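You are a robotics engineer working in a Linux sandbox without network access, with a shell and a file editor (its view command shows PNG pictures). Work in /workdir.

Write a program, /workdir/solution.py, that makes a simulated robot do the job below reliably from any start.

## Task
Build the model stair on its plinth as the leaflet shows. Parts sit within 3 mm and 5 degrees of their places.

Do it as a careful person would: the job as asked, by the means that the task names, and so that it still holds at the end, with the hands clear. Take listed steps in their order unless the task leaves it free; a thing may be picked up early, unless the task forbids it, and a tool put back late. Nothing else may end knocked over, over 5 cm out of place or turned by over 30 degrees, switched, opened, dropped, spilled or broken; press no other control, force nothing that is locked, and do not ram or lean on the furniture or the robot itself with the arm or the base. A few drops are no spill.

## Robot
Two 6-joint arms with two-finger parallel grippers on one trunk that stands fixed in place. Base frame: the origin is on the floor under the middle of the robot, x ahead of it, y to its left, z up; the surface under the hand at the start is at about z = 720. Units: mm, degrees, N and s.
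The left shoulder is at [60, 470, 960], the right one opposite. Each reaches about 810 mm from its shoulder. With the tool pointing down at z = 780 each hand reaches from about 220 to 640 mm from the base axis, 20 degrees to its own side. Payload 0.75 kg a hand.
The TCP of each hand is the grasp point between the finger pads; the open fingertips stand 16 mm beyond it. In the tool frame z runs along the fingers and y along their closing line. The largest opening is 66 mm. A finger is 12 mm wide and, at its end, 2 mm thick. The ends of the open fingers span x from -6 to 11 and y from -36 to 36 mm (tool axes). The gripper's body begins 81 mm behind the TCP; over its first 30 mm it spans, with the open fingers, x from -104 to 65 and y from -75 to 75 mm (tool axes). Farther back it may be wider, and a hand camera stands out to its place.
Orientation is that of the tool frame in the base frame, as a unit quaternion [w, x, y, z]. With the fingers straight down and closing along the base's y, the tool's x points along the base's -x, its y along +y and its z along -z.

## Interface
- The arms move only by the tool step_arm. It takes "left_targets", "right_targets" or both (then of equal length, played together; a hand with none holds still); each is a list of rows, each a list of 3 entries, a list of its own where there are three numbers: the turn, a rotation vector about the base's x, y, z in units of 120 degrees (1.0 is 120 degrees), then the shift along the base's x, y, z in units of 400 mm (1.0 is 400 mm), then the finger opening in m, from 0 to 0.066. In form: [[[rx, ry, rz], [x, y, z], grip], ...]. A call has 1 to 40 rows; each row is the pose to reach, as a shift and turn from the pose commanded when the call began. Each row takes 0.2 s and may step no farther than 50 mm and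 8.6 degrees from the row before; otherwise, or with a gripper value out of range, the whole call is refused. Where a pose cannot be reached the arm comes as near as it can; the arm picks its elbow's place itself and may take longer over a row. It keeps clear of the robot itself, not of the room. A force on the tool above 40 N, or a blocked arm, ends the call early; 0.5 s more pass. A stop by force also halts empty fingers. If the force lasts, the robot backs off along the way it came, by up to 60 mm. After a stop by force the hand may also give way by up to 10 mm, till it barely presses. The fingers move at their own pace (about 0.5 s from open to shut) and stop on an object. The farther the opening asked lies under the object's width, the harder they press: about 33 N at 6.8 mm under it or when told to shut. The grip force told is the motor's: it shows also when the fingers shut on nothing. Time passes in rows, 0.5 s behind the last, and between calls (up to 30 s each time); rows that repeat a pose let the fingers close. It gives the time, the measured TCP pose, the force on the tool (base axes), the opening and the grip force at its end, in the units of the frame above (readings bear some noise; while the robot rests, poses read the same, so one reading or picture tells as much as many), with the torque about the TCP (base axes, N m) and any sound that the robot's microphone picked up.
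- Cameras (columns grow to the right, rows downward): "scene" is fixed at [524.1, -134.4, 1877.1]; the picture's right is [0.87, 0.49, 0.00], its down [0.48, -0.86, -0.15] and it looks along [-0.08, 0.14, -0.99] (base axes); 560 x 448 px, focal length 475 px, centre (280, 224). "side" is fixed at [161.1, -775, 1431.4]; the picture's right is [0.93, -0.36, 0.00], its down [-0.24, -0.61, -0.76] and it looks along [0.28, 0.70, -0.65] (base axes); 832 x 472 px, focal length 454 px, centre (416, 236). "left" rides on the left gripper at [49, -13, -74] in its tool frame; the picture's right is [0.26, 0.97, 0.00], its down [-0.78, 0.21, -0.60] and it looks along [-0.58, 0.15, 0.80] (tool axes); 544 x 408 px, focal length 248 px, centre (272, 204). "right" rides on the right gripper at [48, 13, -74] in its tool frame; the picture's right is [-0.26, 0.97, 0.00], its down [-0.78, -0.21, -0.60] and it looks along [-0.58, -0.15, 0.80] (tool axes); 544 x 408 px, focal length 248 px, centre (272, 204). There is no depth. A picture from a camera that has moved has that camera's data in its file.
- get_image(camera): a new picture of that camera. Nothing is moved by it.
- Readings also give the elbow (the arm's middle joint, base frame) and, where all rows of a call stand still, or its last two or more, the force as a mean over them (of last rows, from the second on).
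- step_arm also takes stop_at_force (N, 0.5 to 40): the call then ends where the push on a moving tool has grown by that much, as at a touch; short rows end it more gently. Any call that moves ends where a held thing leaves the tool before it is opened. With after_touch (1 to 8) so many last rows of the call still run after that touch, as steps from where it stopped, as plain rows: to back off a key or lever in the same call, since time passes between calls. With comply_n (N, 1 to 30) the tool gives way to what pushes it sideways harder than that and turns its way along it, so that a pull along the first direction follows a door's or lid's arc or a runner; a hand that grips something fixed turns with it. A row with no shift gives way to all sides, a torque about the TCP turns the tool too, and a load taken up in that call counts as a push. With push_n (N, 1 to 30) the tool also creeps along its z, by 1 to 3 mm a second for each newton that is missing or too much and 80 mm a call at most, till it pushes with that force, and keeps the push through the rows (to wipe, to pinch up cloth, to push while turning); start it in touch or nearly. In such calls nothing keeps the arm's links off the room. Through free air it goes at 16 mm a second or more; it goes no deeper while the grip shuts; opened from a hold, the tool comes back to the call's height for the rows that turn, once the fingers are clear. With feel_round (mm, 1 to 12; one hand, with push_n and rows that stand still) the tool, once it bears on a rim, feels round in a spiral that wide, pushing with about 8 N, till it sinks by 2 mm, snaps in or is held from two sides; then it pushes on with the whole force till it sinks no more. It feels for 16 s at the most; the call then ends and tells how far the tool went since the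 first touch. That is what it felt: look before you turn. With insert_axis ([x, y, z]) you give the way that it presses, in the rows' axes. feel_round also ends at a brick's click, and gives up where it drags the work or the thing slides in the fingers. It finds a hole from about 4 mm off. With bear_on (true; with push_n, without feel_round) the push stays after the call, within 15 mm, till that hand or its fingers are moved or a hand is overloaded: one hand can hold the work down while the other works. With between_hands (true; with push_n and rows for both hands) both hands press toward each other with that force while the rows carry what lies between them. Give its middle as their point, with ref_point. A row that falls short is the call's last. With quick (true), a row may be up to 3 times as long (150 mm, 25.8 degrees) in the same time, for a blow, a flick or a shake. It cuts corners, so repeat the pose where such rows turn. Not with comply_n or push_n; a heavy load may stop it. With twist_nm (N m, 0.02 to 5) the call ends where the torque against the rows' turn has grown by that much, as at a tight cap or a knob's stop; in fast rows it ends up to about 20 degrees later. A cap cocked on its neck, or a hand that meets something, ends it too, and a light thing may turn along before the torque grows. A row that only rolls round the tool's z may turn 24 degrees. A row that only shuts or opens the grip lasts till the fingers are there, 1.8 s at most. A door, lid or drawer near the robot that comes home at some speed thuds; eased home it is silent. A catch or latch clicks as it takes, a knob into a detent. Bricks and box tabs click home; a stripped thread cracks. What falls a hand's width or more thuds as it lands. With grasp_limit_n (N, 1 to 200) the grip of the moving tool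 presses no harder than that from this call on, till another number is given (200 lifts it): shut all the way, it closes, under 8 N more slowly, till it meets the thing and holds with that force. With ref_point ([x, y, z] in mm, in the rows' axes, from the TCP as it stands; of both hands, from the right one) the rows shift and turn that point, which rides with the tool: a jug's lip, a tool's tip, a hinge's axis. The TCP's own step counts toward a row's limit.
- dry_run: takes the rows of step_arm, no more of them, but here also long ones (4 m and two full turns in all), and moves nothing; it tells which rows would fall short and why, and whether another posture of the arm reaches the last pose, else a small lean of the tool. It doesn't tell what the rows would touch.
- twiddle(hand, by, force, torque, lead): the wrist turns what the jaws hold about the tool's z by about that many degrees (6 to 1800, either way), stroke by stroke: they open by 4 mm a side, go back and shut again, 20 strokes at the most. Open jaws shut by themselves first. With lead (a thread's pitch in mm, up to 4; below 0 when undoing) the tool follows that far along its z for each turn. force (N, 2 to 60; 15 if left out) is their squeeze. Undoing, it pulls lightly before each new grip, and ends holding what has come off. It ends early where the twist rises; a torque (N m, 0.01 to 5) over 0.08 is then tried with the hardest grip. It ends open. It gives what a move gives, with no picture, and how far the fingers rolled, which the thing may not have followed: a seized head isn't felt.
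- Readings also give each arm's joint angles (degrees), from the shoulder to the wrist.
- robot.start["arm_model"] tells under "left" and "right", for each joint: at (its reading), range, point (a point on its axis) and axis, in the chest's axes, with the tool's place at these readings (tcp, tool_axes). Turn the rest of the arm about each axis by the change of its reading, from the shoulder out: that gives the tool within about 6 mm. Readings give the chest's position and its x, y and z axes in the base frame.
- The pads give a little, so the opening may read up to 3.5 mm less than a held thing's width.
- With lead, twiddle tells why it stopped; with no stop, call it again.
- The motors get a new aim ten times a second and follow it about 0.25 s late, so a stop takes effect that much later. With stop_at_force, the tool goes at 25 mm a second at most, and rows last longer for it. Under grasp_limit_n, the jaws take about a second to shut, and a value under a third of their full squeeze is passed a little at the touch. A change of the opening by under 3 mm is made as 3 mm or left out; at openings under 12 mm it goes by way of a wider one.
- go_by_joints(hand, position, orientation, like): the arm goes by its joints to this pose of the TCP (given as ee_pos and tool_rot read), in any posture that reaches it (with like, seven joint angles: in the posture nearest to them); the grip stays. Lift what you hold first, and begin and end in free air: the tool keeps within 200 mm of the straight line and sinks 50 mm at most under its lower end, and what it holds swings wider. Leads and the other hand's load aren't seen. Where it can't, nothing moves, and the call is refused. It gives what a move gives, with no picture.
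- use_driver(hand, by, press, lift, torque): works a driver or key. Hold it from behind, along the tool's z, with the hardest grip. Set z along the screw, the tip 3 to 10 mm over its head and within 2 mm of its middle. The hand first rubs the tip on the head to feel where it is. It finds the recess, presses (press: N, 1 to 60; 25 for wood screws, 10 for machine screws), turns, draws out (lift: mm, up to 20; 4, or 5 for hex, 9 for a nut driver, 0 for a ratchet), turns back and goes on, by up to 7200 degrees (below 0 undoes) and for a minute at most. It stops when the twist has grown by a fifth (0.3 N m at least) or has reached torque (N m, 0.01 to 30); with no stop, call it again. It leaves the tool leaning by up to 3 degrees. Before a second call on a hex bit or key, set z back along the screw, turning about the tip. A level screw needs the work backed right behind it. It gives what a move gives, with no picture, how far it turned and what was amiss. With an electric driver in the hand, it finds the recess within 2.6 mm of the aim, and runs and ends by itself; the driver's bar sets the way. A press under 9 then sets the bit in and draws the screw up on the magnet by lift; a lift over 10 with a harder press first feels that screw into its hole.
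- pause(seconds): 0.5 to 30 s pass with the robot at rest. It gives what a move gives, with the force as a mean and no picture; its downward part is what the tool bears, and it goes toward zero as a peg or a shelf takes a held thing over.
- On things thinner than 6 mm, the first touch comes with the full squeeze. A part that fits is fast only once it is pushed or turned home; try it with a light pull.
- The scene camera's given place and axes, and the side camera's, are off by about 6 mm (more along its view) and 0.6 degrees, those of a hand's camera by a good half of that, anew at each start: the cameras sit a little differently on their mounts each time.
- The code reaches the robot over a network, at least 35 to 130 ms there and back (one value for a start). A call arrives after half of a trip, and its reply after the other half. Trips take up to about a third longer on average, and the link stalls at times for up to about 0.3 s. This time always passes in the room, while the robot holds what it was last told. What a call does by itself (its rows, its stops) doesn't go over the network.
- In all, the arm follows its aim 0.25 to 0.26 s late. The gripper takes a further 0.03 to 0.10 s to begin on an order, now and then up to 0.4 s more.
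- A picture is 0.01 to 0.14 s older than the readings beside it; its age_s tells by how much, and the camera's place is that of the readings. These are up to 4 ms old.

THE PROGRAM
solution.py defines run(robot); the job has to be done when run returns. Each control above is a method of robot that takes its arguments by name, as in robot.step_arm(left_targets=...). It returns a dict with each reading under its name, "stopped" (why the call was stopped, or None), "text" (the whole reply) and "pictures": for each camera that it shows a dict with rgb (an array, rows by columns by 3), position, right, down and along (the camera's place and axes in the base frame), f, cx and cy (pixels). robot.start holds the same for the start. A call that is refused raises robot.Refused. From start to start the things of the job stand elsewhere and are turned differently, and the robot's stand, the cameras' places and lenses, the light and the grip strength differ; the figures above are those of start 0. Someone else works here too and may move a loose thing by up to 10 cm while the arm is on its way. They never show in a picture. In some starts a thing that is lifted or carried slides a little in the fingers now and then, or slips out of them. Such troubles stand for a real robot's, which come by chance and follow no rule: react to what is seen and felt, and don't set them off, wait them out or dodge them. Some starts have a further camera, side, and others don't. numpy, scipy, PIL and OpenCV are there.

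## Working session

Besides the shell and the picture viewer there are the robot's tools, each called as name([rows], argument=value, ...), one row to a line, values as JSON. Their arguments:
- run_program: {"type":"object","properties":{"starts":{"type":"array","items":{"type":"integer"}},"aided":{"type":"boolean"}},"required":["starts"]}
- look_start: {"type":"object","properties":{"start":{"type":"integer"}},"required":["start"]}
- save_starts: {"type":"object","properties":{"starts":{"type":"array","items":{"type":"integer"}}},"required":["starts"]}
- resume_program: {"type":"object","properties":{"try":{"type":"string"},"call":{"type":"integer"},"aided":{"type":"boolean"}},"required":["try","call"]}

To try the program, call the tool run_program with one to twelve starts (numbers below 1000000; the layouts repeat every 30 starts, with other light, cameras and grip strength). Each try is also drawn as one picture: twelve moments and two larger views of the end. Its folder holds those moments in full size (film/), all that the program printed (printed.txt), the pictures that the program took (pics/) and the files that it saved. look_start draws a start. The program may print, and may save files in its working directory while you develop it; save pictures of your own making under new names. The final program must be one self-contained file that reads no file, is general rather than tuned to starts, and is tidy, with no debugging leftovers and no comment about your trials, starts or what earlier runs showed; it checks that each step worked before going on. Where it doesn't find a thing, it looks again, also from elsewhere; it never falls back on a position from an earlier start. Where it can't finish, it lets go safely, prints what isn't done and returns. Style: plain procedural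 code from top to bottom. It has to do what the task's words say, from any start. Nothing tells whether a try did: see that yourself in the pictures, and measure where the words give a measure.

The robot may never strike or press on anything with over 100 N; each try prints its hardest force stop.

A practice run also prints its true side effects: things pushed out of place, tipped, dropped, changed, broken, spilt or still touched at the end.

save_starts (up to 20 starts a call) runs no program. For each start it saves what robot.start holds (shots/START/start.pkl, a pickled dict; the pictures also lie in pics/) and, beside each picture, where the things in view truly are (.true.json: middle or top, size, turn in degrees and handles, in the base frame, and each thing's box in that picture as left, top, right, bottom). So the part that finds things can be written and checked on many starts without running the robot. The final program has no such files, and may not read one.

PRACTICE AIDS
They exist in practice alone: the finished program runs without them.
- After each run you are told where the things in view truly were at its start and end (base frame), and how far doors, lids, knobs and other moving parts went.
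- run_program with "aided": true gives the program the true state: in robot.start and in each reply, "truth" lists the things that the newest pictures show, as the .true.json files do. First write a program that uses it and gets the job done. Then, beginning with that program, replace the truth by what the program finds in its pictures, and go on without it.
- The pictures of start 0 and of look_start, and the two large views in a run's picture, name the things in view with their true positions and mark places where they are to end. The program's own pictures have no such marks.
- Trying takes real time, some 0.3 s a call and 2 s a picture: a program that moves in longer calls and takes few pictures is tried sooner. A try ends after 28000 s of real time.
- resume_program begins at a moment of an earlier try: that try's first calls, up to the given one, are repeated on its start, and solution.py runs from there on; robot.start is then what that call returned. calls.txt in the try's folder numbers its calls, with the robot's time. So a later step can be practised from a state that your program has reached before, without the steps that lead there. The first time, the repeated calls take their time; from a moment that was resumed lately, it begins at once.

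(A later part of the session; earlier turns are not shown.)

```bash
cd /workdir && cat src/e_plan.py
```

```text
# ---------------------------------------------------------------- planning

PARK = np.array([0, -45, 130, 0, 80, 0.0])
STAND = shape(blocks([(-400, 187, -650, 650, 700, 835)] + [(-20, 140, y - 80, y + 80, 835, 900) for y in (-470, 470)],
                     BLACK), step=200)
BACK_OFF = (12, 28, 50)


def pose_of(world, part):
    return part['T'] if part['holder'] is None else tool(world['arms'][part['holder']]) @ part['T']


def other_arm(world, arm):
    return world['arms']['left' if arm['name'] == 'right' else 'right']


def things(world, but=None):
    """The bodies in the room other than the arms, what they hold, and the part but."""
    loose = [part for part in world['parts'] if part is not but and part['holder'] is None and part['T'] is not None]
    return world['fixed'] + world['furniture'] + [(part['kind']['form'], part['T']) for part in loose]


def laden_bodies(world, arm):
    return arm_bodies(arm) + ([(arm['held']['kind']['form'], pose_of(world, arm['held']))] if arm['held'] else [])


def room_at(arm, q, opening, bodies, load=None, enough=30.0):
    """How far the arm keeps from bodies at each of the joint angles q; load is points in the tool frame."""
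    T, (upper, fore) = tool_at(arm, q), limbs_at(arm, q)
    groups = [(carry(T, finger_points(opening)), 0), (carry(T, PALM_SKINS[arm['name']]), 5), (carry(fore, FORE_SKIN), 10),
              (carry(upper, UPPER_SKIN[UPPER_SKIN[:, 2] > 120]), 10)] + ([] if load is None else [(carry(T, load), 0)])
    least = np.full(len(q), float(enough))
    for points, radius in groups:
        live = least > -5
        if live.any():
            least[live] = np.minimum(least[live], room(points[live], radius, bodies, enough))
    return least


def load_of(arm):
    return carry(arm['held']['T'], arm['held']['kind']['skin']) if arm['held'] else None


def inland(points):
    """How far points lie within the bench's edges."""
    return np.minimum(points - BENCH_TOP['low'], BENCH_TOP['high'] - points)[..., :2].min(-1)


def route(world, arm, goal, berth):
    """Joint angles that lead to goal and keep a load over the bench, or None; berth (up to 1) is how widely they avoid things."""
    bodies, load = things(world) + laden_bodies(world, other_arm(world, arm)), load_of(arm)
    ends = np.array([arm['q'], goal])
    spots, tight = tool_at(arm, ends), room_at(arm, ends, arm['width'], bodies, load)
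    nodes = [ends] + [joints_for(arm, frame(up * EZ) @ spots @ frame(-back * EZ))
                      for up, back in ((35, 0), (0, 45), (80, 0), (50, 50), (150, 0), (150, 30), (0, 120), (230, 60))]
    mixed = ends[0] + CHANCE.uniform(-0.1, 1.1, (150, 6)) * (ends[1] - ends[0])
    nodes = np.vstack(nodes + [mixed + CHANCE.normal((0, -22, 0, 0, 0, 0), (12, 16, 20, 20, 18, 20), (150, 6)), PARK])
    nodes = nodes[(leeway(nodes) > 0) | (np.arange(len(nodes)) < 2)]

    def clear(q):
        T = tool_at(arm, q)
        far = size(T[:, None, :3, 3] - spots[:, :3, 3])
        over_bench = True if load is None else inland(carry(T, load.mean(0))) > min(inland(carry(spots, load.mean(0))).min() - 10, 80)
        return over_bench & (room_at(arm, q, arm['width'], bodies, load) > np.minimum((tight - 1.5 + 0.22 * berth * far).min(1), 8 + 14 * berth))

    lengths, checked = size((nodes[:, None] - nodes) * LEVERS) + 60, set()
    for attempt in range(120):
        before, way = dijkstra(lengths, indices=0, return_predecessors=True)[1], [1]
        while way[0] > 0:
            way.insert(0, before[way[0]])
        if way[0] < 0:
            return None
        for a, b in zip(way, way[1:]):
            if (a, b) not in checked:
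                line = np.linspace(nodes[a], nodes[b], int(lengths[a, b] / 16) + 2)[1:]
                if not (clear(line[::-4]).all() and clear(line).all()):
                    lengths[a, b] = lengths[b, a] = np.inf
                    break
                checked.add((a, b))
        else:
            return nodes[way[1:]]
        if attempt == 0:
            lengths[2 + np.flatnonzero(~clear(nodes[2:]))] = np.inf


def opening_for(width, slack):
    return np.clip(width + slack, 14, WIDEST)


def stance_costs(world, arm, part, grasps, widths, poses, slack, leniency=0):
    """For each grasp, the cost of holding the part through poses and of coming and going with open fingers at the last.

    With leniency the fingers may come that much nearer to things than they should."""
    bodies, held = things(world, part), poses[-1] @ grasps
    frames = [held] + [held @ frame(-back * EZ) for back in BACK_OFF[::-1]] + [pose @ grasps for pose in poses[:-1]]
    q = joints_for(arm, np.array(frames))
    free = leeway(q).min(0)
    live = np.flatnonzero((free > -leniency) & (np.abs(q - q[0]).max((0, 2)) < 45))
    least = np.full(len(grasps), 8.0)
    for k in range(len(q)):
        if len(live):
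            opening = opening_for(widths[live], slack) if k <= len(BACK_OFF) else widths[live] + 2
            least[live] = np.minimum(least[live], room_at(arm, q[k, live], opening, bodies, enough=8.0))
            live = live[least[live] > 0.8 - leniency]
    upward = (held @ arm['mount'])[:, 2, 2]
    costs = np.full(len(grasps), np.inf)
    tight = 4 / np.maximum(least, 1) + 3 * np.maximum(1 - least, 0) - 0.5
    costs[live] = (tight + np.maximum(10 - free, 0) / 6 + 2 * np.maximum(upward + 0.55, 0))[live]
    return costs


def way_out(world, part):
    """Poses through which a part is lifted from where it stands, the highest first."""
    rises = np.array([70, 50, 35, 25])
    free = room(carry(frame(np.outer(rises, EZ)) @ part['T'], part['kind']['skin']), 0, things(world, part), 14)
    top = rises[np.flatnonzero(free >= free.max() - 1)[-1]]
    return [frame(rise * EZ) @ part['T'] for rise in (top, 12, 0)]


def by_family(kind, costs):
    """For each grasp the least cost among those that the part's symmetry makes the same, and which of them has it."""
    table = costs.reshape(-1, kind['families'])
    best = table.argmin(0) * kind['families'] + np.arange(kind['families'])
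    return np.tile(table.min(0), len(table)), np.tile(best, len(table))


def place_costs(world, arm, part, grasps, widths, leniency=0):
    """For each grasp the cost of setting the part into its place, and the way that is best for it."""
    table = [extra + stance_costs(world, arm, part, grasps, widths, [part['place'] @ pose for pose in poses], 7, leniency)
             for extra, poses in part['kind']['ways']]
    return np.min(table, 0), np.argmin(table, 0)


def pick_costs(world, arm, part, leniency):
    """For each grasp the cost of picking the part up with it."""
    kind = part['kind']
    return kind['costs'] + stance_costs(world, arm, part, kind['grasps'], kind['widths'], way_out(world, part),
                                        10 - 1.7 * leniency, leniency)


def easiest_pick(world, part, leniency):
    """The hold with which a part is most easily picked up, and its cost."""
    arms, kind = list(world['arms'].values()), part['kind']
    costs = np.array([pick_costs(world, arm, part, leniency) for arm in arms])
    side, best = np.unravel_index(costs.argmin(), costs.shape)
    return (arms[side], kind['grasps'][best], kind['widths'][best], part['T']), costs.min()


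def rough_apart(grasps, widths):
    """A guess at how far the two hands keep from each other, for each left grasp and each right one."""
    radii, balls = np.array([3, 7, 15] * 2 + [24, 24, 24, 28, 15, 30]), []
    for T, width in zip(grasps, widths):
        finger = np.array([(3, 3, 13), (2, 7, -4), (0, 16, -38)]) + np.multiply.outer(width, EY / 2)[:, None]
        palm = np.tile([(0, -52, -97), (0, 0, -97), (0, 52, -97), (-85, 0, -115), (55, 0, -81), (0, 0, -160)], (len(T), 1, 1))
        balls.append(carry(T, np.concatenate([finger, finger * (1, -1, 1), palm], 1)).astype(np.float32))
    return np.min([cdist(balls[0][:, i], balls[1][:, j]) - radii[i] - radii[j] for i in range(12) for j in range(12)], 0)


def hands_apart(first, second):
    """How far two hands keep from each other when one of them comes or goes; each is (arm, grasp, width)."""
    least = 14
    for (arm, grasp, width), (other, take, span) in ((first, second), (second, first)):
        T = take @ frame(np.outer((0, 10, 20, 35, 50), -EZ))
        hand = hand_bodies(arm['name'], grasp, width)
        for points, radius in ((finger_points(span), 0), (finger_points(opening_for(span, 12)), 0), (PALM_SKINS[other['name']], 8)):
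            least = min(least, room(carry(T, points), radius, hand, 14).min())
    return least


def meeting(world, giver, taker, part, grasp, take):
    """A pose of the part, low over the bench, at which one hand can pass it to the other; or None."""
    count = 6000
    spots = CHANCE.uniform((-190, -130, 60), (20, 130, 330), (count, 3)) + world['base'][1, 3] * EY
    poses = frame(spots, Rotation.from_quat(CHANCE.normal(size=(count, 4))).as_matrix()) @ frame(-part['kind']['middle'])
    q = np.array([joints_for(arm, poses @ T @ frame(-back * EZ)) for arm, T in ((giver, grasp), (taker, take))
                  for back in (0, BACK_OFF[-1])])
    free = leeway(q).min(0) - 2 * np.maximum(np.abs(q[::2] - q[1::2]).max((0, 2)) - 25, 0)
    costs = np.maximum(20 - free, 0) / 6 + spots[:, 2] / 60 + size((q[0] - giver['q']) * LEVERS) / 600
    costs += 2 * np.maximum((poses @ take @ taker['mount'])[:, 2, 2] + 0.4, 0)
    best = [k for k in np.argsort(costs) if free[k] > 3][:60]
    if not best:
        return None
    bodies, skin = things(world, part), carry(inverse(grasp), part['kind']['skin'])
    least = np.min([room_at(arm, q[k, best], WIDEST, bodies, skin if k == 0 else None)
                    for k, arm in enumerate((giver, giver, taker, taker))], 0)
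    for k in np.array(best)[least > 25]:
        limbs = arm_bodies(dict(giver, q=q[0, k]))[3:]
        if room_at(taker, q[2:, k], WIDEST, limbs).min() > 15 and room_at(
                giver, q[:2, k], WIDEST, arm_bodies(dict(taker, q=q[2, k]))[3:]).min() > 15:
            return poses[k]


def plan(world, part, leniency=0, whim=0):
    """The cheapest chain of holds that takes a part to its place, and its cost.

    A hold is (arm, grasp, width, the part's pose as it is taken); a part that is in a hand already begins with that.
    Whim is added to the costs at random, so that a new try goes about it differently."""
    kind, holds, firsts, lasts = part['kind'], [], [], []
    grasps, widths, count = kind['grasps'], kind['widths'], len(kind['grasps'])
    for arm in world['arms'].values():
        last = by_family(kind, place_costs(world, arm, part, grasps, widths, leniency)[0])[0] + kind['costs']
        first = np.full(count, np.inf)
        if not part['holder']:
            costs = pick_costs(world, arm, part, leniency) + CHANCE.uniform(0, whim, count)
            best = by_family(kind, costs)[1]
            first[best] = costs[best]
        chosen = [np.argsort(first + last)[:5], CHANCE.permutation(count)[:120]]
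        chosen += [np.argsort(costs + CHANCE.uniform(0, 4, count))[:min(200, (costs < np.inf).sum())] for costs in (first, last)]
        chosen = np.unique(np.concatenate(chosen))
        holds.append([(arm, grasps[k], widths[k], kind['costs'][k]) for k in chosen])
        firsts, lasts = firsts + list(first[chosen]), lasts + list(last[chosen])
        if arm['held'] is part:
            own = kind['turns'] @ inverse(part['T'])
            holds[-1].append((arm, own[0], part['width'], 0))
            firsts.append(0)
            lasts.append(place_costs(world, arm, part, own, np.full(len(own), part['width']), leniency + 2)[0].min())
    apart = rough_apart(*([np.array([hold[k] for hold in side]) for side in holds] for k in (1, 2)))
    lefts, holds = len(holds[0]), holds[0] + holds[1]
    lengths, meetings = np.full((len(holds) + 2,) * 2, np.inf), {}
    lengths[:lefts, lefts:-2] = np.where(apart > 3, 5 + 20 / np.clip(apart, 3, 25), np.inf)
    lengths[:-2, :-2] = np.minimum(lengths, lengths.T)[:-2, :-2] + CHANCE.uniform(0, whim, len(holds)) + [hold[3] for hold in holds]
    lengths[-2, :-2], lengths[:-2, -1] = np.add(firsts, 0.01), np.add(lasts, 0.01)
    for _ in range(120):
        costs, before = dijkstra(lengths, indices=len(holds), return_predecessors=True)
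        if costs[-1] == np.inf:
            break
        chain = [before[-1]]
        while before[chain[0]] < len(holds):
            chain.insert(0, before[chain[0]])
        for a, b in zip(chain, chain[1:]):
            if (a, b) not in meetings:
                fits = hands_apart(holds[a][:3], holds[b][:3]) > 3
                meetings[a, b] = meeting(world, holds[a][0], holds[b][0], part, holds[a][1], holds[b][1]) if fits else None
            if meetings[a, b] is None:
                lengths[a] += 0.1
                lengths[:, b] += 0.1
                lengths[a, b] = np.inf
                break
        else:
            poses = [part['T']] + [meetings[pair] for pair in zip(chain, chain[1:])]
            return [holds[k][:3] + (pose,) for k, pose in zip(chain, poses)], costs[-1]
    return None, np.inf


def resting_place(world, part):
    """A free and handy spot on the bench where the held part can be laid down, if need be just as it is held; or None."""
    arm, kind, count = world['arms'][part['holder']], part['kind'], 4000
    spots, grasp = CHANCE.uniform((-215, -400, 0), (-90, 400, 0), (count, 3)), inverse(part['T'])
    hanging = spin(EY, 180) @ part['T']
    lowest = min(carry(hanging, kind['skin'])[:, 2].min(), -19)
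    stances = [rest @ again for rest in kind['rests'] for again in kind['turns']] + [frame(-lowest * EZ) @ hanging]
    picks = CHANCE.integers(len(stances), size=count)
    poses = frame(spots) @ spin(EZ, CHANCE.uniform(0, 360, count)) @ np.array(stances)[picks]
    keep = np.flatnonzero(leeway(joints_for(arm, poses @ grasp)) > 0)[:800]
    if len(keep):
        poses, picks = poses[keep], picks[keep]
        skins = carry(poses, kind['skin'][::3])
        free = np.minimum(room(skins, 0, [body for body in things(world) if body[0] is not BENCH_TOP], 60), inland(skins).min(1))
        costs = stance_costs(world, arm, part, np.tile(grasp, (len(poses), 1, 1)), np.full(len(poses), part['width']),
                             [frame(40 * EZ) @ poses, poses], 8, 2)
        costs += 150 / np.maximum(free, 0.01) + np.abs(poses[:, 1, 3] - world['base'][1, 3]) / 150
        costs += 2 * (poses[:, 2, 2] < 0.9) + 15 * (picks == len(stances) - 1)
        if costs.min() < 60:
            return poses[costs.argmin()]


def viewpoints(world, arm, points, reach, part=None, crosswise=None, more=()):
    """Joint angles from which the arm's camera has a good view of points, the best first.

    The part does not count as hiding them; the view should run across the line from crosswise; more are further bodies."""
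    count, middle = 5000, points.mean(0)
    azimuth, slant, roll, far = CHANCE.uniform((0, 12, 0, reach[0]), (360, 72, 360, reach[1]), (count, 4)).T
    cameras = frame(middle) @ spin(EZ, azimuth) @ spin(EY, 180 - slant) @ spin(EZ, roll) @ frame(np.outer(far, -EZ)) @ spin(EX, -20)
    q, eyes = joints_for(arm, cameras @ inverse(arm['mount'])), cameras[:, :3, 3]
    costs = np.maximum(12 - leeway(q), 0) / 8 + size((q - arm['q']) * LEVERS) / 1500 + far / 100 + np.abs(slant - 45) / 60
    if crosswise is not None:
        costs += 3 * (unit(eyes - middle) @ unit(crosswise - middle)) ** 2
    best = np.flatnonzero(leeway(q) > 2)
    ranked, best = best[np.argsort(costs[best] + CHANCE.uniform(0, 1.5, len(best)))], best[:0]
    other = other_arm(world, arm)
    around, solid = things(world, part) + arm_bodies(other) + list(more), things(world) + laden_bodies(world, other) + list(more)
    for first in range(0, len(ranked), 160):
        if len(best) < 30:
            batch = ranked[first:first + 160]
            best = np.r_[best, batch[room_at(arm, q[batch], WIDEST, solid) > 24]][:60]
    for k in best:
        seen = (points - eyes[k]) @ cameras[k, :3, :3]
        hidden = cast(around + hand_bodies(arm['name'], cameras[k] @ inverse(arm['mount']), WIDEST)[:2], eyes[k], points - eyes[k])
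        shown = (np.abs(seen[:, :2]) < seen[:, 2:] * (1, 0.75)).all(1) & (hidden[0] > 1 - 2 / seen[:, 2])
        costs[k] += 6 * (1 - shown.mean())
    return list(q[best[np.argsort(costs[best])]])
```

```bash
cd /workdir && cat src/f_look.py
```

```text
# ---------------------------------------------------------------- looking
# One Kalman filter holds the errors of both arms and, in its last six places, that of the part in question.

PART = slice(48, 54)
PINCH = np.array([PAD, 0, 12])
FIT_FLOOR = variances(0.12, 0.12, 0.12, 0.06, 0.06, 0.06)
ASTRAY = block_diag(*[np.zeros((18, 18)), variances(1.5, 1.5, 1.5, 0.5, 0.5, 0.5)] * 2, np.zeros((6, 6)))
SLID = block_diag(np.zeros((48, 48)), variances(4, 0.8, 4, 2, 6, 2))
SHIFTED = block_diag(np.zeros((48, 48)), variances(4, 4, 2, 2, 2, 4))
BEARING = {name: block_diag(np.kron(np.diag(side), variances(*[0] * 18, 0.3, 0.3, 0.3, 0.1, 0.1, 0.1)),
                            variances(0.4, 0.1, 0.4, 0.3, 0.7, 0.3)) for name, side in zip(SHOULDERS, np.eye(2))}
FAIR, GOOD = 0.42, 0.7
LENS = dict(f=248, centre=np.array([271.5, 203.5]), extent=np.array([544, 408]))


def doubt_part(world, *deviations):
    """Takes up a part whose pose is this uncertain: in the tool's axes if it is held, else in the bench's."""
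    world['doubt'][PART] = world['doubt'][:, PART] = 0
    world['doubt'][PART, PART] = variances(*deviations)


def hand_view(world, arm):
    picture = world['robot'].get_image(camera=arm['name'])['pictures'][arm['name']]
    arm['q'] = joints_of(inverse(frame(SHOULDERS[arm['name']])) @ camera_of(picture) @ inverse(arm['read_mount']))
    return dict(view_of(picture, tool(arm) @ arm['mount']), arm=arm)


def edges_in(world, view, part=None, M=np.eye(4)):
    """The edges that a view should show of the part, or else of the plinth, the racks and the stair so far, once moved by M."""
    others = [p for p in world['parts'] if p['T'] is not None and p is not part]
    standing = world['fixed'] + [(p['kind']['form'], p['T']) for p in others if p['done']]
    loose = [(p['kind']['form'], pose_of(world, p)) for p in others if not p['done']]
    screens = [body for arm in world['arms'].values() for body in arm_bodies(arm)[:2 if arm is view.get('arm') else 5]]
    if part is None:
        return sight(view, [(form, M @ T) for form, T in standing], [], screens + [(form, M @ T) for form, T in loose])
    return sight(view, [(part['kind']['form'], M @ pose_of(world, part))], standing + loose, screens, 3.0)


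def about_of(part):
    return PINCH if part['holder'] else carry(part['T'], part['kind']['middle'])


def shown_by(world, view, part, errors):
    """The frame of the part, or else of the bench, as the view's camera would see it with those errors."""
    arm, T = view['arm'], np.eye(4) if part is None else motion(errors[..., PART], about_of(part)) @ part['T']
    if part is not None and part['holder']:
        holder = world['arms'][part['holder']]
        T = tool_at(holder, holder['q'], errors[..., holder['span']]) @ T
    return view['T'] @ inverse(tool_at(arm, arm['q'], errors[..., arm['span']]) @ arm['mount']) @ T


def spread_in(world, view, part, pivot):
    """How the errors move the part or the bench about pivot in a view, and the covariance of that motion."""
    errors = world['errors']
    slopes = gap(shown_by(world, view, part, errors + 0.01 * np.eye(54)), shown_by(world, view, part, errors), pivot).T / 0.01
    return slopes, slopes @ world['doubt'] @ slopes.T + FIT_FLOOR


def correct(world, edges, part, pose):
    """Corrects all beliefs by edges that were drawn for the part, or else the bench, at a pose that nearly fits their view."""
    view, errors, pivot = edges['view'], world['errors'], edges['points'].mean(0)
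    slopes, spread = spread_in(world, view, part, pivot)
    mean = gap(shown_by(world, view, part, errors), pose, pivot)
    x, left, match = settle([edges], pivot, spread, widths=(1.3, 0.8), mean=mean)
    shot(view, edges, motion(x, pivot), part and part['name'], match, x - mean, left, spread)  #D
    if match < FAIR:
        return
    gain, fitted, e = world['doubt'] @ slopes.T @ np.linalg.inv(spread), motion(x, pivot) @ pose, errors
    for _ in range(3):
        e = errors + gain @ (gap(fitted, shown_by(world, view, part, e), pivot) + slopes @ (e - errors))
    errors[:] = e
    world['doubt'] -= gain @ (spread - left) @ gain.T
    world['doubt'] = (world['doubt'] + world['doubt'].T) / 2
    if part is not None:
        part['T'] = motion(errors[PART], about_of(part)) @ part['T']
        errors[PART] = 0


def locate(world, views, part=None, enough=GOOD):
    """Fits the part, or else the standing things, to the hands' views and corrects all beliefs.

    Where they don't match well enough it searches more widely. Gives how well they match, or None if they should not show."""
    for view in views:
        view['T'] = tool(view['arm']) @ view['arm']['mount']
    sets = [edges for edges in (edges_in(world, view, part) for view in views) if edges['weight'].sum() > 8]
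    if not sets:
        return None
    pivot, doubt, best = np.vstack([edges['points'] for edges in sets]).mean(0), world['doubt'], None
    for wider, enough in ((0, enough), (1, FAIR + 0.1), (7, 0))[:2 if part is None else 3]:
        world['doubt'] = doubt + wider * (ASTRAY if part is None else SLID if part['holder'] else SHIFTED)
        spread = np.mean([spread_in(world, edges['view'], part, pivot)[1] for edges in sets], 0)
        M = motion(seek(sets, pivot, spread)[0], pivot)
        moved = [edges_in(world, edges['view'], part, M) for edges in sets]
        moved = [edges for edges in moved if edges['weight'].sum() > 8]
        match = settle(moved, pivot, spread, widths=(1.3, 0.8))[2] if moved else 0
        if best is None or match > max(best[0] + 0.07, FAIR):
            best = match, M, moved, world['doubt']
        if wider: log('   wider', part and part['name'], best[0], match, gap(M, np.eye(4), pivot))  #D
        if best[0] > enough:
            break
    match, M, moved, world['doubt'] = best
    pose = M if part is None else M @ pose_of(world, part)
    for edges in moved:
        correct(world, edges, part, pose)
    return match


def look(world, arms, part=None, enough=GOOD):
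    """Takes a picture with each of the arms and finds in them the standing things, then the part; gives the last match."""
    views = [hand_view(world, arm) for arm in arms]
    matches = [locate(world, [view], None, enough) for view in views]
    return matches[0] if part is None else locate(world, views, part, enough)


def telling(world, arm, part, pivot):
    """The information that the arm's picture would give on the part's shift and turn about pivot, relative to the stair."""
    view = dict(LENS, T=tool(arm) @ arm['mount'], arm=arm)
    spread = FIT_FLOOR
    for edges, known in ((edges_in(world, view, part), variances(50, 50, 50, 50, 50, 50)),
                         (edges_in(world, view), variances(0.6, 0.6, 0.6, 0.2, 0.2, 0.2))):
        slopes = slopes_of(view, edges['points'], edges['across'], pivot)[edges['sure']]
        spread = spread + np.linalg.inv(np.linalg.inv(known) + slopes.T @ slopes / 6)
    return np.linalg.inv(spread)


def watch_post(world, part, pose, last):
    """Joint angles from which the free hand best sees the held part at pose, on its way to last; the best first."""
    arm, kind = world['arms'][part['holder']], part['kind']
    watcher, grasp = other_arm(world, arm), inverse(part['T'])
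    there = dict(arm, q=joints_for(arm, pose @ grasp))
    swept = [body for back in (0, BACK_OFF[-1]) for body in arm_bodies(dict(arm, q=joints_for(arm, last @ grasp @ frame(-back * EZ))))]
    feet = carry(pose, kind['feet'])
    points = np.vstack([carry(pose, kind['skin'][::len(kind['skin']) // 24])] + [feet] * 4)
    span, pivot = size(np.ptp(points, axis=0)), feet.mean(0)
    posts = viewpoints(world, watcher, points, (100 + span / 4, 300 + span / 4), part, None, swept)[:14]
    known = np.linalg.inv(variances(3, 3, 3, 3, 3, 3))
    known += telling(dict(world, arms={arm['name']: there, watcher['name']: watcher}), there, part, pivot) / 4
    levers = np.vstack([np.c_[np.eye(3), np.radians(np.cross(foot - pivot, np.eye(3)))] for foot in feet])
    blurs = []
    for q in posts:
        eye = dict(watcher, q=q, width=WIDEST)
        total = known + telling(dict(world, arms={arm['name']: there, watcher['name']: eye}), eye, part, pivot)
        blurs.append(np.sqrt(np.trace(levers @ np.linalg.inv(total) @ levers.T) / len(feet)))
    log('  posts', np.array(blurs))  #D
    return [posts[k] for k in np.argsort(blurs + 0.01 * np.arange(len(posts)))]


def fit_mount(start, arm):
    """Finds how a camera sits on its hand from the outline of the fingers in its picture."""
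    view = view_of(start['pictures'][arm['name']], arm['mount'])
    edges = sight(view, [(BLADES[side], frame(side * arm['width'] / 2 * EY)) for side in (1, -1)], [])
    edges, pivot = some(edges, edges['sure'] & (edges['points'][:, 2] > -31)), arm['mount'][:3, 3]
    x, _, match = seek([edges], pivot, variances(4, 4, 4, 0.3, 0.3, 0.3), grid((12, 1.5), (9, 1.5), (12, 1.5), 0, 0, 0))
    log('mount', arm['name'], x, match)  #D
    if match > 0.4:
        arm['mount'] = inverse(motion(x, pivot)) @ arm['mount']


def scene_view(world):
    picture = world['robot'].get_image(camera='scene')['pictures']['scene']
    return view_of(picture, world.get('scene', camera_of(picture)))


def fit_bench(world):
    """Finds the plinth and the racks in the scene camera's picture, and sets the bench frame by them."""
    view = scene_view(world)
    camera, base = view['T'], frame((-520, 0, -720))
    for spread, trials in ((variances(60, 60, 6, 0.4, 0.4, 2), grid((200, 8), (240, 8), 0, 0, 0, (4, 4))),
                           (variances(4, 4, 6, 0.4, 0.4, 1), None)):
        edges = sight(dict(view, T=base @ camera), world['fixed'], [(p['kind']['form'], p['T']) for p in world['parts'] if p['racked']])
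        x, _, match = seek([edges], np.zeros(3), spread, trials)
        shot(edges['view'], edges, motion(x), 'bench', match, x, _, spread)  #D
        base = inverse(motion(x)) @ base
    world['scene'] = base @ camera
    origin = inverse(base)[:3, 3]
    world['base'] = spin(EZ, turn_of(base)[2]) @ frame((-origin[0], -origin[1], -origin[2]))
    for name, arm in world['arms'].items():
        arm['base'] = world['base'] @ frame(SHOULDERS[name])
    world['furniture'] = [(BENCH_TOP, np.eye(4)), (STAND, world['base'])]
    return match > 0.2


def fit_leaflet(world, view):
    """Finds the leaflet, which stands behind the plinth, by its outline."""
    guess = frame((150, 220, 0))
    edges = sight(view, [(LEAFLET, guess)], [])
    edges = some(edges, carry(inverse(guess), edges['points']) @ (260, 0, -150) < 100)
    x, _, match = seek([edges], guess[:3, 3], variances(50, 90, 2, 0.3, 0.3, 10), grid((100, 8), (220, 8), 0, 0, 0, (28, 4)))
    shot(view, edges, motion(x, guess[:3, 3]), 'leaflet', match, x, _, _)  #D
    world['furniture'].append((LEAFLET, motion(x, guess[:3, 3]) @ guess))


def traces_of(world, view, part):
    """Where a view has the part's colour, and where it has that colour though nothing known would give it."""
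    width, height = view['extent']
    pixels = np.stack(np.meshgrid(np.arange(0.5, width, 2), np.arange(0.5, height, 2)), -1)
    rays, eye = rays_of(view, pixels.reshape(-1, 2)), view['T'][:3, 3]
    arms = [body for arm in world['arms'].values() for body in arm_bodies(arm)[:2 if arm is view.get('arm') else 5]]
    reach, stuff, _ = cast(things(world, part) + arms, eye, rays)
    ground = eye + rays * reach[:, None]
    stuff[(np.abs(ground[:, :2] - (20, 0)) > (320, 620)).any(1)] = BLACK
    stuff = cv2.resize(stuff.reshape(pixels.shape[:2]).astype(np.uint8), (width, height), interpolation=cv2.INTER_NEAREST)
    rgb = cv2.GaussianBlur(view['rgb'].astype(np.float32), (0, 0), 0.7)
    if (stuff == BENCH).mean() > 0.05:
        rgb *= np.array([127, 126, 123]) / np.median(rgb[stuff == BENCH], axis=0)
    bright, yellow = rgb.mean(2), (rgb[..., 1] - rgb[..., 2]) / (rgb.mean(2) + 10)
    if part['kind']['stuff'] == OAK:
        like = np.clip((yellow - 0.2) / 0.12, 0, 1)
    else:
        like = np.clip((bright - 140) / 35, 0, 1) * (np.abs(yellow) < 0.1)
    known = cv2.dilate(np.isin(stuff, (part['kind']['stuff'], BLACK, PAPER)).astype(np.uint8), np.ones((5, 5)))
    return like.astype(np.float32), (like * (1 - known)).astype(np.float32), ground.reshape(*pixels.shape[:2], 3)


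def draped(world, part, T):
    """The pose in which the part would come to rest on what lies under it, if let down from above T."""
    kind = part['kind']
    middle, reach = carry(T, kind['middle']), size(kind['middle'] - kind['form']['low']) + 4
    plan_view = np.stack(np.meshgrid(*[np.arange(-reach, reach, 2)] * 2, indexing='ij'), -1)
    rays = np.c_[plan_view.reshape(-1, 2), np.full(plan_view.size // 2, -1e5)]
    heights = 1e5 * (1 - cast(things(world, part), middle * (1, 1, 0) + 1e5 * EZ, rays)[0]).reshape(plan_view.shape[:2])
    tilts = grid(0, 0, 0, (45, 3), (45, 3), 0)
    poses = motion(tilts, middle) @ T
    points = carry(poses, kind['skin'])
    cells = np.clip(np.round((points - middle + reach)[..., :2] / 2).astype(int), 0, len(heights) - 1)
    lifts = (heights[cells[..., 0], cells[..., 1]] - points[..., 2]).max(1)
    best = (lifts + 0.04 * size(tilts)).argmin()
    return frame(lifts[best] * EZ) @ poses[best]


def fit_ends(world, view, part, T):
    """Slides the handrail along its length until its two ends, which differ, fit a view best; gives the pose and their match."""
    pivot, matches = T[:3, 3], []
    for trials in (np.outer(np.arange(-30, 30), np.r_[T[:3, 1], 0, 0, 0]), np.zeros((1, 6))):
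        part['T'] = T
        edges = edges_in(world, view, part)
        along = carry(inverse(T), edges['points'])[:, 1] - part['kind']['middle'][1]
        ends = [some(edges, edges['sure'] & (side * along > 105)) for side in (1, -1)]
        ends = [end for end in ends if len(end['points']) > 5]
        if not ends:
            return T, 0
        start = trials[sum(scan(end, pivot, trials, 1.2) for end in ends).argmax()]
        x, _, match = settle(ends, pivot, variances(1, 1, 0.7, 0.3, 0.3, 0.3), start, mean=start)
        T = motion(x, pivot) @ T
    return T, match * (0.5 + len(ends) / 4)


def candidates(world, view, part, near=None, count=5):
    """Poses in which the part may lie in a view, the best first, each with its score; near is (point, distance)."""
    kind, (like, new, ground) = part['kind'], traces_of(world, view, part)
    weights = new[::2, ::2] ** 2 * (1 if near is None else size((ground - near[0])[..., :2]) < near[1])
    if weights.sum() < 2:
        return []
    inner = CHANCE.uniform(kind['form']['low'], kind['form']['high'], (600, 3))
    inner, colour, found = inner[depth_in(kind['form'], inner) > 0.5][:50], 0.3 * like + 0.7 * new, []
    for rest in part['rests']:
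        points = carry(rest, inner)
        seeds = ground.reshape(-1, 3)[CHANCE.choice(weights.size, 6000, p=(weights / weights.sum()).ravel())]
        poses = frame(seeds) @ spin(EZ, CHANCE.uniform(0, 360, 6000)) @ frame(-CHANCE.choice(points, 6000) * (1, 1, 0))
        for step in (4, 2, 0):
            pixels = project(view, carry(poses, points))[0]
            scores, best = sampled(colour, pixels).mean(1), []
            left = scores.copy()
            for _ in range(4 * count if step else count):
                best.append(left.argmax())
                left[size(pixels - pixels[best[-1]]).mean(1) < 0.15 * size(np.ptp(pixels[best[-1]], axis=0))] -= 1
            scores, poses = scores[best], poses[best]
            if step:
                jitter = motion(CHANCE.normal(size=(60, 6)) * step * (1, 1, 0, 0, 0, 1))
                poses = np.vstack([poses, (poses[:, None] @ jitter).reshape(-1, 4, 4)])
        found += [(score, pose @ rest) for score, pose in zip(scores, poses) if score > 0.25]
    found = [T for _, T in sorted(found, key=lambda entry: -entry[0])[:2 * count]]
    found += [motion(180 * np.eye(6)[5], carry(T, kind['middle'])) @ T for T in found[:len(part['rests'])]]
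    results, kept, yaw = [], part['T'], 12 if size(kind['middle'] - kind['form']['low']) < 35 else 3
    for T in found:
        eye, seen_at = view['T'][:3, 3], carry(T, kind['middle'])
        along = (carry(draped(world, part, T), kind['middle'])[2] - eye[2]) / (seen_at[2] - eye[2])
        T = draped(world, part, frame((seen_at - eye) * (along - 1)) @ T)
        tilt = 0.5 + 0.3 * np.degrees(np.arccos(min(1, (part['rests'][:, 2, :3] @ T[2, :3]).max())))
        for spread in (variances(5, 5, 1 + tilt / 2, tilt, tilt, yaw), variances(1.5, 1.5, 1, tilt, tilt, 2)):
            part['T'] = T
            edges, pivot, match = edges_in(world, view, part), carry(T, kind['middle']), 0
            if len(edges['points']) > 5:
                x, _, match = seek([edges], pivot, spread)
                T = motion(x, pivot) @ T
        if match and edges['rim'].any() and 'arm' in view:
            match *= 0.6 + 0.5 * settle([some(edges, edges['rim'])], pivot, FIT_FLOOR, x, (0.8,), x)[2]
        if match and part['name'] == 'handrail':
            T, ends = fit_ends(world, view, part, T)
            match *= 0.25 + ends
        results.append((match * sampled(colour, project(view, carry(T[None], inner))[0]).mean(), T))
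    part['T'] = kept
    return sorted(results, key=lambda entry: -entry[0])
```

```bash
cd /workdir && cat src/g_job.py; cat devhook.py
```

```text
# ---------------------------------------------------------------- handling the parts

IN_HAND = (1, 0.3, 1, 0.8, 1.5, 0.8)


def travel(world, arm, *goals):
    """Takes an arm to the first of these sets of joint angles that it can get to, round whatever is in the way."""
    for berth, goal in [(1, goal) for goal in goals[:3]] + [(berth, goal) for goal in goals[:1] for berth in (0.4, 0.15, 0)]:
        path = route(world, arm, goal, berth)
        log('travel', arm['name'], goal.round(0), berth, None if path is None else len(path))  #D
        if path is not None:
            arm['sag'], arm['play'] = 0.5 * arm['sag'], 0.8 * arm['play']
            arrived = drive(world, arm, path, 0.2 + 0.6 * berth)
            learn(arm, goal if arrived else arm['q'])
            return arrived
    return False


def park(world, arm):
    return np.abs(arm['q'] - PARK).max() < 8 or travel(world, arm, PARK)


def steer(world, arm, T, within):
    """Brings the tool to T, again and again until the fingertips are within that many mm of their place."""
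    for _ in range(3):
        if size(carry(tool(arm), PINCH) - carry(T, PINCH)) < within:
            break
        if not glide(world, arm, T):
            return False
    return True


def back_away(world, arm):
    return glide(world, arm, tool(arm) @ frame(-BACK_OFF[-1] * EZ), pace=0.25)


def let_go(world, part, T):
    """Opens the hand that holds the part, which is then taken to be at T, and draws it back."""
    arm = world['arms'][part['holder']]
    part.update(T=T, holder=None, last=T[:3, 3])
    arm['held'] = None
    set_fingers(world, arm, opening_for(part['width'], 7))
    back_away(world, arm)
    set_fingers(world, arm, opening_for(part['width'], 20))


def calibrate(world, arm):
    """Looks at the plinth and the racks from several sides until the arm's errors are known."""
    side, good = 1 if arm['name'] == 'left' else -1, 0
    for spot in ((-60, 200, 10), (0, 0, 30), (-60, 200, 10), (0, 280, 20), (0, 60, 20), (-100, 300, 10), (0, 100, 20)):
        points = np.multiply(spot, (1, side, 1)) + np.array(corners_of(-70, 70, -90, 90, 20, 20))
        far, last = ((230, 300), tool(arm)[:3, 3]) if good else ((330, 380), None)
        if good < 4 and travel(world, arm, *viewpoints(world, arm, points, far, crosswise=last)):
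            good += (look(world, [arm]) or 0) > FAIR
    log('calibrated', arm['name'], good, arm['errors'])  #D
    return park(world, arm) and good > 1


def face(world, points, far, part=None, crosswise=None):
    """Brings an empty hand's camera to where it sees points well from about that far; gives the arm, or None."""
    for arm in sorted(world['arms'].values(), key=lambda arm: size(arm['base'][:3, 3] - points.mean(0))):
        park(world, other_arm(world, arm))
        if travel(world, arm, *viewpoints(world, arm, points, (far, far + 90), part, crosswise)):
            set_fingers(world, arm, WIDEST)
            return arm


def close_up(world, part, crosswise=None):
    points = carry(part['T'], part['kind']['skin'][::4])
    return face(world, points, 130 + size(np.ptp(points, axis=0)) / 3, part, crosswise)


def steady_view(world, arm):
    """A hand's view, with the camera's frame corrected by the standing things in it."""
    view = hand_view(world, arm)
    locate(world, [view])
    return dict(view, T=tool(arm) @ arm['mount'])


def inspect(world, part, T):
    """Looks closely for the part near the pose T; one that has fallen must be seen alike from a second side."""
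    part['T'], kind = T, part['kind']
    arm = close_up(world, part)
    view = arm and steady_view(world, arm)
    found = view and candidates(world, view, part, (carry(T, kind['middle']), size(kind['middle'] - kind['form']['low']) + 25))
    log('inspect', part['name'], found and np.array([f[0] for f in found[:6]]), found and gap(found[0][1], np.eye(4), found[0][1][:3, 3])[3:], found and found[0][1][:3, 3])  #D
    if found and found[0][0] > 0.25:
        part['T'], loose = found[0][1], 0.5 if len(part['rests']) == 1 else 3
        doubt_part(world, 1.5, 1.5, loose, 2 * loose, 2 * loose, 2)
        locate(world, [view], part)
        arm = loose > 1 and close_up(world, part, view['T'][:3, 3])
        if not arm or (look(world, [arm], part) or 0) > FAIR:
            return True
    part['T'] = None
    return False


def find(world, part):
    """Finds a loose part: where it was, else by the scene camera, else by looking all over the bench with the hands."""
    if part['T'] is not None and inspect(world, part, part['T']):
        return True
    for arm in world['arms'].values():
        park(world, arm)
    found = candidates(world, scene_view(world), part, count=3)
    log('scene', part['name'], [(round(f[0], 2), f[1][:3, 3].round()) for f in found[:4]])  #D
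    if any(inspect(world, part, T) for score, T in found[:2] if score > 0.1):
        return True
    part['rests'] = part['kind']['rests']
    spots = sorted(grid((110, 110), (420, 210), 0, 0, 0, 0)[:, :3] - 50 * EX, key=lambda spot: size(spot - part['last']))
    for spot in [part['last'] * (1, 1, 0.3)] + spots[:9]:
        arm = face(world, spot + np.array(corners_of(-80, 80, -80, 80, 10, 10)), 260)
        found = candidates(world, steady_view(world, arm), part, count=3) if arm else []
        log('sweep', part['name'], spot, [(round(f[0], 2), f[1][:3, 3].round()) for f in found[:4]])  #D
        if found and found[0][0] > 0.2 and inspect(world, part, found[0][1]):
            return True
    return False


def close_on(world, part, arm, grasp, width):
    """Brings open fingers round the part, looking on the way, and shuts them. Gives the part's pose in the hand, or None."""
    if not part['holder']:
        park(world, other_arm(world, arm))
    planned, others = pose_of(world, part), things(world, part)
    slack = next((s for s in (10, 7) if room(carry(planned @ grasp, finger_points(width + s))[None], 0, others) > 0.7), 5)
    set_fingers(world, arm, opening_for(width, slack))
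    if not travel(world, arm, joints_for(arm, planned @ grasp @ frame(-BACK_OFF[-1] * EZ))) or part['T'] is None:
        return None
    doubt_part(world, *(IN_HAND if part['holder'] else (0.5, 0.5, 0.3, 0.5, 0.5, 0.6)))
    for back, within in ((22, 1.5), (12, 1.5), (0, 1.2)):
        match = look(world, [arm], part, GOOD if back > 12 else FAIR) if back else None
        unseen = match is not None and match < 0.3 and not part['racked']
        if unseen or not steer(world, arm, pose_of(world, part) @ grasp @ frame(-back * EZ), within) or part['T'] is None:
            back_away(world, arm)
            return None
    log('  seen', part['name'], gap(pose_of(world, part), planned))  #D
    pose = pose_of(world, part)
    set_fingers(world, arm, 0)
    log('  closed', arm['width'], 'for', width, 'tool moved', gap(tool(arm), pose @ grasp))  #D
    part['racked'] = False
    if not max(0.8, width - 4.5) < arm['width'] < width + 2:
        set_fingers(world, arm, opening_for(width, slack))
        back_away(world, arm)
        return None
    slide = gap(inverse(tool(arm)) @ pose, inverse(grasp), PINCH)
    return motion(slide * (1, 0, 1, 0, 1, 0), PINCH) @ inverse(grasp)


def take(world, part, hold):
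    """Picks the part up or takes it from the other hand."""
    arm, grasp, width, pose = hold
    giver, given = world['arms'].get(part['holder']), part.get('width')
    if giver and not (park(world, arm) and part['holder'] and travel(world, giver, joints_for(giver, pose @ inverse(part['T'])))):
        return False
    rise = 0 if giver else way_out(world, part)[0][2, 3] - part['T'][2, 3]
    T = close_on(world, part, arm, grasp, width)
    if T is None:
        return False
    part.update(T=T, holder=arm['name'], width=width)
    arm['held'] = part
    if giver:
        giver['held'] = None
        set_fingers(world, giver, opening_for(given, 12))
        back_away(world, giver)
    else:
        glide(world, arm, frame(rise * EZ) @ tool(arm), 0.15)
    if part['holder']:
        doubt_part(world, *IN_HAND)
        match = look(world, [arm], part)
        log('  in hand', match, gap(part['T'], inverse(grasp), PINCH), arm['width'])  #D
    return part['holder'] is not None


def set_down(world, part):
    """Lays the held part on a free spot of the bench."""
    arm, pose = world['arms'][part['holder']], resting_place(world, part)
    log('SET DOWN', part['name'], None if pose is None else (pose[:3, 3], turn_of(pose)))  #D
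    if pose is None:
        return False
    goal = pose @ inverse(part['T'])
    park(world, other_arm(world, arm))
    if not (travel(world, arm, joints_for(arm, frame(40 * EZ) @ goal)) and follow(world, arm, [frame(-2 * EZ) @ goal], 0.1)):
        return False
    let_go(world, part, pose)
    part['rests'] = part['kind']['rests']
    return True


def short_of(world, part, goal):
    """How far the part's feet are at most above, and on average in front of, where they are at goal."""
    offsets = carry(pose_of(world, part), part['kind']['feet']) - carry(goal, part['kind']['feet'])
    return offsets[:, 2].max(), offsets[:, 1].mean()


def lower_in(world, part, eyes, goal, enough, attempt):
    """Lowers the held part to goal a step at a time; where it is held up it is pressed again, then stirred about.

    A snug part is first brought back against the stair, which deflects a hand sideways. Later attempts aim a little aside."""
    arm, snug, stuck = eyes[0], part['kind']['snug'], 0
    aside = CHANCE.normal(size=3) * (1, 1 - snug, 0) * min(0.3 * attempt, 1)
    aside += snug * np.array([1 if arm['name'] == 'right' else -1, -0.9, 0])
    drop, (height, out) = goal[2, 3] - part['place'][2, 3], short_of(world, part, goal)
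    for _ in range(16):
        tucking = snug and out > 1.6 and height + drop > 6.5
        if stuck > (0 if tucking else 3):
            break
        level = height + 0.5 if tucking else max(height - 8, -2)
        star = carry(spin(EZ, CHANCE.uniform(0, 360) + 144 * np.arange(6)), (0.4 + 0.7 * stuck) * (1 - 0.3 * snug) * EX)
        spots = aside + level * EZ + np.vstack([star[:6 * (stuck > 1)], np.zeros(3)])
        if not follow(world, arm, frame(spots) @ goal @ inverse(part['T']), 0.06):
            return False
        world['doubt'] += BEARING[arm['name']]
        match = locate(world, [hand_view(world, eye) for eye in eyes], part, enough) or 0
        before, (height, out) = height, short_of(world, part, goal)
        log('  lower', stuck, level, match, 'h', height + drop, 'off', gap(pose_of(world, part), part['place']), 'F', DEV['trace'][-len(eyes) - 1][3][arm['name'] + '_ft_force'])  #D
        if height + drop < (2.5 if stuck < 3 else 5.5) or (drop and height < 2.5 and out < 0.4 + 0.15 * attempt):
            return True
        stuck = 0 if height < before - 3 or (tucking and out < 1.6) else stuck + 1
    return False


def seated(world, part, eyes):
    """Looks whether a part that was let go sits in its place; where that isn't clear, again from other sides."""
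    for enough in (0.5, 0.45, 0.35):
        part['T'] = part['place']
        doubt_part(world, 0.6, 0.6, 1, 0.7, 0.7, 0.7)
        match = (look(world, eyes, part) if eyes else None) or 0
        off = gap(part['T'], part['place'], carry(part['place'], part['kind']['middle']))
        log('PUT', part['name'], match, off)  #D
        if match > enough and size(off[:3]) < 2.2 and size(off[3:]) < 3.5:
            part['T'] = part['place']
            return True
        part['racked'] = match > 0.5
        if enough > 0.35:
            eyes = [arm for arm in [close_up(world, part, tool(eyes[-1])[:3, 3] if eyes else None)] if arm]
    if not part['racked']:
        part.update(T=None, rests=part['kind']['rests'])
    return False


def put(world, part, leniency, tries):
    """Sets the held part into its place, watched by the other hand, and lets go."""
    arm, kind = world['arms'][part['holder']], part['kind']
    watcher, widths = other_arm(world, arm), np.full(len(kind['turns']), part['width'])
    costs, ways = place_costs(world, arm, part, kind['turns'] @ inverse(part['T']), widths, leniency + 2)
    part['T'] = part['T'] @ inverse(kind['turns'][costs.argmin()])
    first, above, goal = [part['place'] @ pose for pose in kind['ways'][ways[costs.argmin()]][1]]
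    if not (park(world, watcher) and part['holder'] and travel(world, arm, joints_for(arm, first @ inverse(part['T'])))):
        return False
    posts = watch_post(world, part, above, goal)
    set_fingers(world, watcher, WIDEST)
    eyes = [arm, watcher] if travel(world, watcher, *posts) else [arm]
    if not part['holder']:
        return False
    doubt_part(world, *IN_HAND)
    for attempt in range(tries, tries + 4):
        for pose in (frame(7 * EZ) @ above, above):
            match = look(world, eyes, part) or 0
            log('  at', match, gap(pose_of(world, part), part['place']))  #D
            if match < 0.3 or not glide(world, arm, pose @ inverse(part['T']), 0.1):
                return False
        if lower_in(world, part, eyes, goal, min(match - 0.1, GOOD), attempt):
            let_go(world, part, part['place'])
            return seated(world, part, eyes)
        if not (part['holder'] and follow(world, arm, [frame(10 * EZ) @ above @ inverse(part['T'])], 0.1)):
            break
    if part['holder']:
        glide(world, arm, first @ inverse(part['T']))
    return False


def choose_among_twins(world, part):
    """Of the loose parts that are just like this one, gives it the one that is easiest to bring."""
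    twins = [p for p in world['parts'] if p['kind'] is part['kind'] and not (p['done'] or p['racked'] or p['T'] is None)]
    if len(twins) > 1:
        best = min(twins, key=lambda twin: plan(dict(world, parts=[p for p in world['parts'] if p is not twin]),
                                                dict(twin, place=part['place']))[1])
        for key in ('T', 'last', 'rests'):
            part[key], best[key] = best[key], part[key]


def build_in(world, part):
    """Does whatever it takes to get one part into its place."""
    choose_among_twins(world, part)
    setbacks = 0
    while setbacks < 9 and not part['done']:
        if not (part['holder'] or part['racked'] or find(world, part)):
            setbacks += 4
            continue
        for leniency in (0, 1.5, 3):
            holds, cost = plan(world, part, leniency, min(setbacks, 3))
            if holds:
                break
        log('PLAN', part['name'], setbacks, leniency, cost, holds and ' -> '.join(h[0]['name'] + ' ' + desc(h[1]) for h in holds))  #D
        if not holds or (part['holder'] and int(setbacks) in (3, 6)):
            part['racked'] = False
            setbacks += 1 if part['holder'] and set_down(world, part) else 3
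        elif part['holder'] and len(holds) == 1:
            part['done'] = put(world, part, leniency, int(setbacks))
            setbacks += 1
        else:
            setbacks += 0.125 if take(world, part, holds[bool(part['holder'])]) else 1
    return part['done']


def clear_early(world, part):
    """Moves a loose part to a handier spot if the stair would be in the way of picking it up when its turn comes."""
    for leniency in (0, 1.5, 3, 3):
        turn_comes = [p['name'] for p in world['parts']].index(part['name'])
        later = [dict(p, T=p['place']) for p in world['parts'][:turn_comes]] + world['parts'][turn_comes:]
        if part['T'] is None or easiest_pick(dict(world, parts=later), part, 0)[1] < 6 or not find(world, part):
            return
        hold, cost = easiest_pick(world, part, leniency)
        log('EARLY', part['name'], leniency, cost, hold[0]['name'], desc(hold[1]))  #D
        if cost < np.inf and take(world, part, hold):
            any(set_down(world, part) for _ in range(3) if part['holder'])


def survey(world):
    """Parks the arms, finds the bench and the loose parts, and calibrates both arms."""
    for arm in world['arms'].values():
        fit_mount(world['robot'].start, arm)
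        set_aim(world, arm, world['robot'].start)
        drive(world, arm, [PARK], 0.8)
    if not any(fit_bench(world) for _ in range(3)):
        return False
    view = scene_view(world)
    fit_leaflet(world, view)
    for part in world['parts']:
        if part['T'] is None:
            found = candidates(world, view, part, count=3)
            part['T'] = found[0][1] if found and found[0][0] > 0.15 else None
            log('survey', part['name'], np.array([f[0] for f in found]), found and (found[0][1][:3, 3], turn_of(found[0][1])))  #D
    return all([calibrate(world, arm) for arm in world['arms'].values()])


def new_world(robot):
    errors = np.zeros(54)
    arms = {name: new_arm(robot.start, name, errors, slice(24 * k, 24 * k + 24)) for k, name in enumerate(SHOULDERS)}
    return dict(robot=robot, errors=errors, doubt=block_diag(ARM_DOUBT, ARM_DOUBT, np.eye(6)), parts=parts_list(),
                arms=arms, fixed=[(form, np.eye(4)) for form in [PLINTH] + RACKS])


def run(robot):
    world = new_world(robot)
    if survey(world):
        for part in world['parts'][-3:]:
            clear_early(world, part)
        for part in world['parts']:
            if not (part['done'] or build_in(world, part)):
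                break
        for arm in world['arms'].values():
            any(set_down(world, arm['held']) for _ in range(3) if arm['held'])
        for arm in world['arms'].values():
            park(world, arm)
    missing = [part['name'] for part in world['parts'] if not part['done']]
    print('Not done: ' + ', '.join(missing) if missing else 'The stair is built.')
# development helpers (not part of the final program)
import pickle,time,os
from PIL import Image
np.set_printoptions(precision=2,suppress=True,linewidth=200)
DEV=dict(f=None,calls=0,clock=0,shots=0,trace=[],t0=time.time(),save=True,quiet=False)
def log(*a):
    if DEV['quiet']: return
    a=[round(float(x),2) if isinstance(x,(float,np.floating)) else x for x in a]
    print('[%d %.0f|%.0f]'%(DEV['calls'],DEV['clock'],time.time()-DEV['t0']),*a,file=DEV['f'],flush=True)
def trace(*a): DEV['trace'].append((DEV['calls'],)+a)
def overlay(view,sets,scale=2,crop=None,M=None):
    im=cv2.resize(np.ascontiguousarray(view['rgb']),None,fx=scale,fy=scale,interpolation=cv2.INTER_CUBIC)
    for e in sets:
        if not len(e['points']): continue
        e=dict(e,view=view)
        px,across,off,match,con=cross_sections(e,np.eye(4) if M is None else M,3)
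        pl,m=peaks_of(off,match,con); g=(m*np.exp(-.5*(pl/.8)**2)).max(1)
        for p,gg,su in zip(px,g,e['sure']):
            q=(p+.5)*scale-.5
            if np.abs(q).max()<5000: cv2.circle(im,(int(q[0]*16),int(q[1]*16)),14 if su else 9,((0,255,0) if su else (0,200,255)) if gg>.3 else (255,0,255) if su else (255,150,0),-1,cv2.LINE_AA,4)
    if crop: im=im[int(crop[1]*scale):int(crop[3]*scale),int(crop[0]*scale):int(crop[2]*scale)]
    return im
def shot(view,edges,M,name,quality,x,left,spread):
    if DEV['quiet']: return
    DEV['shots']+=1;n=DEV['shots'];who=view['arm']['name'] if 'arm' in view else 'scene'
    log('   #%d'%n,who,name,'n',len(edges['points']),'q',quality,'x',x,'sd',np.sqrt(np.diag(left)).round(2))
    if DEV['save']:
        os.makedirs('dbg',exist_ok=True)
        pickle.dump(dict(png=cv2.imencode('.jpg',view['rgb'],[cv2.IMWRITE_JPEG_QUALITY,96,cv2.IMWRITE_JPEG_SAMPLING_FACTOR,cv2.IMWRITE_JPEG_SAMPLING_FACTOR_444])[1],f=view['f'],centre=view['centre'],T=view['T'],M=M,name=name,who=who,q=quality,
            poses=DEV['poses']() if 'poses' in DEV else None,
            edges={k:(v.astype(np.float32) if v.dtype==float else v) for k,v in edges.items() if k!='view'}),open('dbg/%d.pkl'%n,'wb'))
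class Proxy:
    def __init__(s,r): s.r=r;s.start=r.start
    def __getattr__(s,n):
        def f(**k):
            DEV['calls']+=1;o=getattr(s.r,n)(**k);DEV['clock']=o.get('clock',DEV['clock'])
            r={a:b for a,b in o.items() if a not in('pictures','text') and not a.startswith('chest')}
            r['cams']={c:{a:b for a,b in p.items() if a!='rgb'} for c,p in (o.get('pictures') or {}).items()} if n=='get_image' else None
            w=DEV.get('world');trace(n,k if n!='step_arm' else {a:len(b) if isinstance(b,list) else b for a,b in k.items()},r,DEV.pop('batch',None),w and {a['name']:(a['held'] and a['held']['name']) for a in w['arms'].values()})
            return o
        return f
def keep_state(world,tag):
    w={k:v for k,v in world.items() if k not in('robot','fixed','furniture','parts','arms')}
    w['parts']=[{k:v for k,v in p.items() if k not in('kind','place')} for p in world['parts']]
    w['arms']={n:dict(a,held=a['held'] and a['held']['name']) for n,a in world['arms'].items()}
    w['leaflet']=world['furniture'][2][1];w['calls']=DEV['calls']
    os.makedirs('st',exist_ok=True);pickle.dump(w,open('st/%s.pkl'%tag.replace(' ','_'),'wb'));pickle.dump(DEV['trace'],open('trace.pkl','wb'))
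    log('STATE',tag,'call',DEV['calls'])
def load_state(world,path):
    w=pickle.load(open(path,'rb'))
    for p,s in zip(world['parts'],w.pop('parts')): p.update(s)
    arms=w.pop('arms');leaf=w.pop('leaflet');DEV['calls']=w.pop('calls');world.update(w)
    for n,a in arms.items():
        a['errors']=world['errors'][a['span']];a['held']=next((p for p in world['parts'] if p['name']==a['held']),None)
    world['arms']=arms;world['furniture']=[(BENCH_TOP,np.eye(4)),(STAND,world['base']),(LEAFLET,leaf)]
_new_world,_survey,_build_in,_run=new_world,survey,build_in,run
class Enough(Exception): pass
def new_world(robot):
    DEV['f']=open('log.txt','w');DEV['t0']=time.time()
    if RESUME:
        world=dict(parts=parts_list(),fixed=[(f,np.eye(4)) for f in [PLINTH]+RACKS]);load_state(world,RESUME)
    else: world=_new_world(robot)
    world['robot']=Proxy(robot);DEV['world']=world
    DEV['poses']=lambda:{p['name']:(pose_of(world,p),p['done'],p['holder']) for p in world['parts'] if p['T'] is not None}|{n:(tool(a),a['width'],a['q']) for n,a in world['arms'].items()}
    return world
def survey(world): return bool(RESUME) or _survey(world)
def build_in(world,part):
    keep_state(world,part['name'])
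    if [p['name'] for p in world['parts']].index(part['name'])>LAST: raise Enough
    return _build_in(world,part)
def run(robot):
    try: _run(robot);log('FINISHED',[p['name'] for p in DEV['world']['parts'] if not p['done']])
    except Enough: pass
    finally: pickle.dump(DEV['trace'],open('trace.pkl','wb'))
def desc(g): return 'at %s dir %s cl %s'%(carry(g,[PAD,0,13]).round(0),g[:3,2].round(1),g[:3,1].round(0))
```

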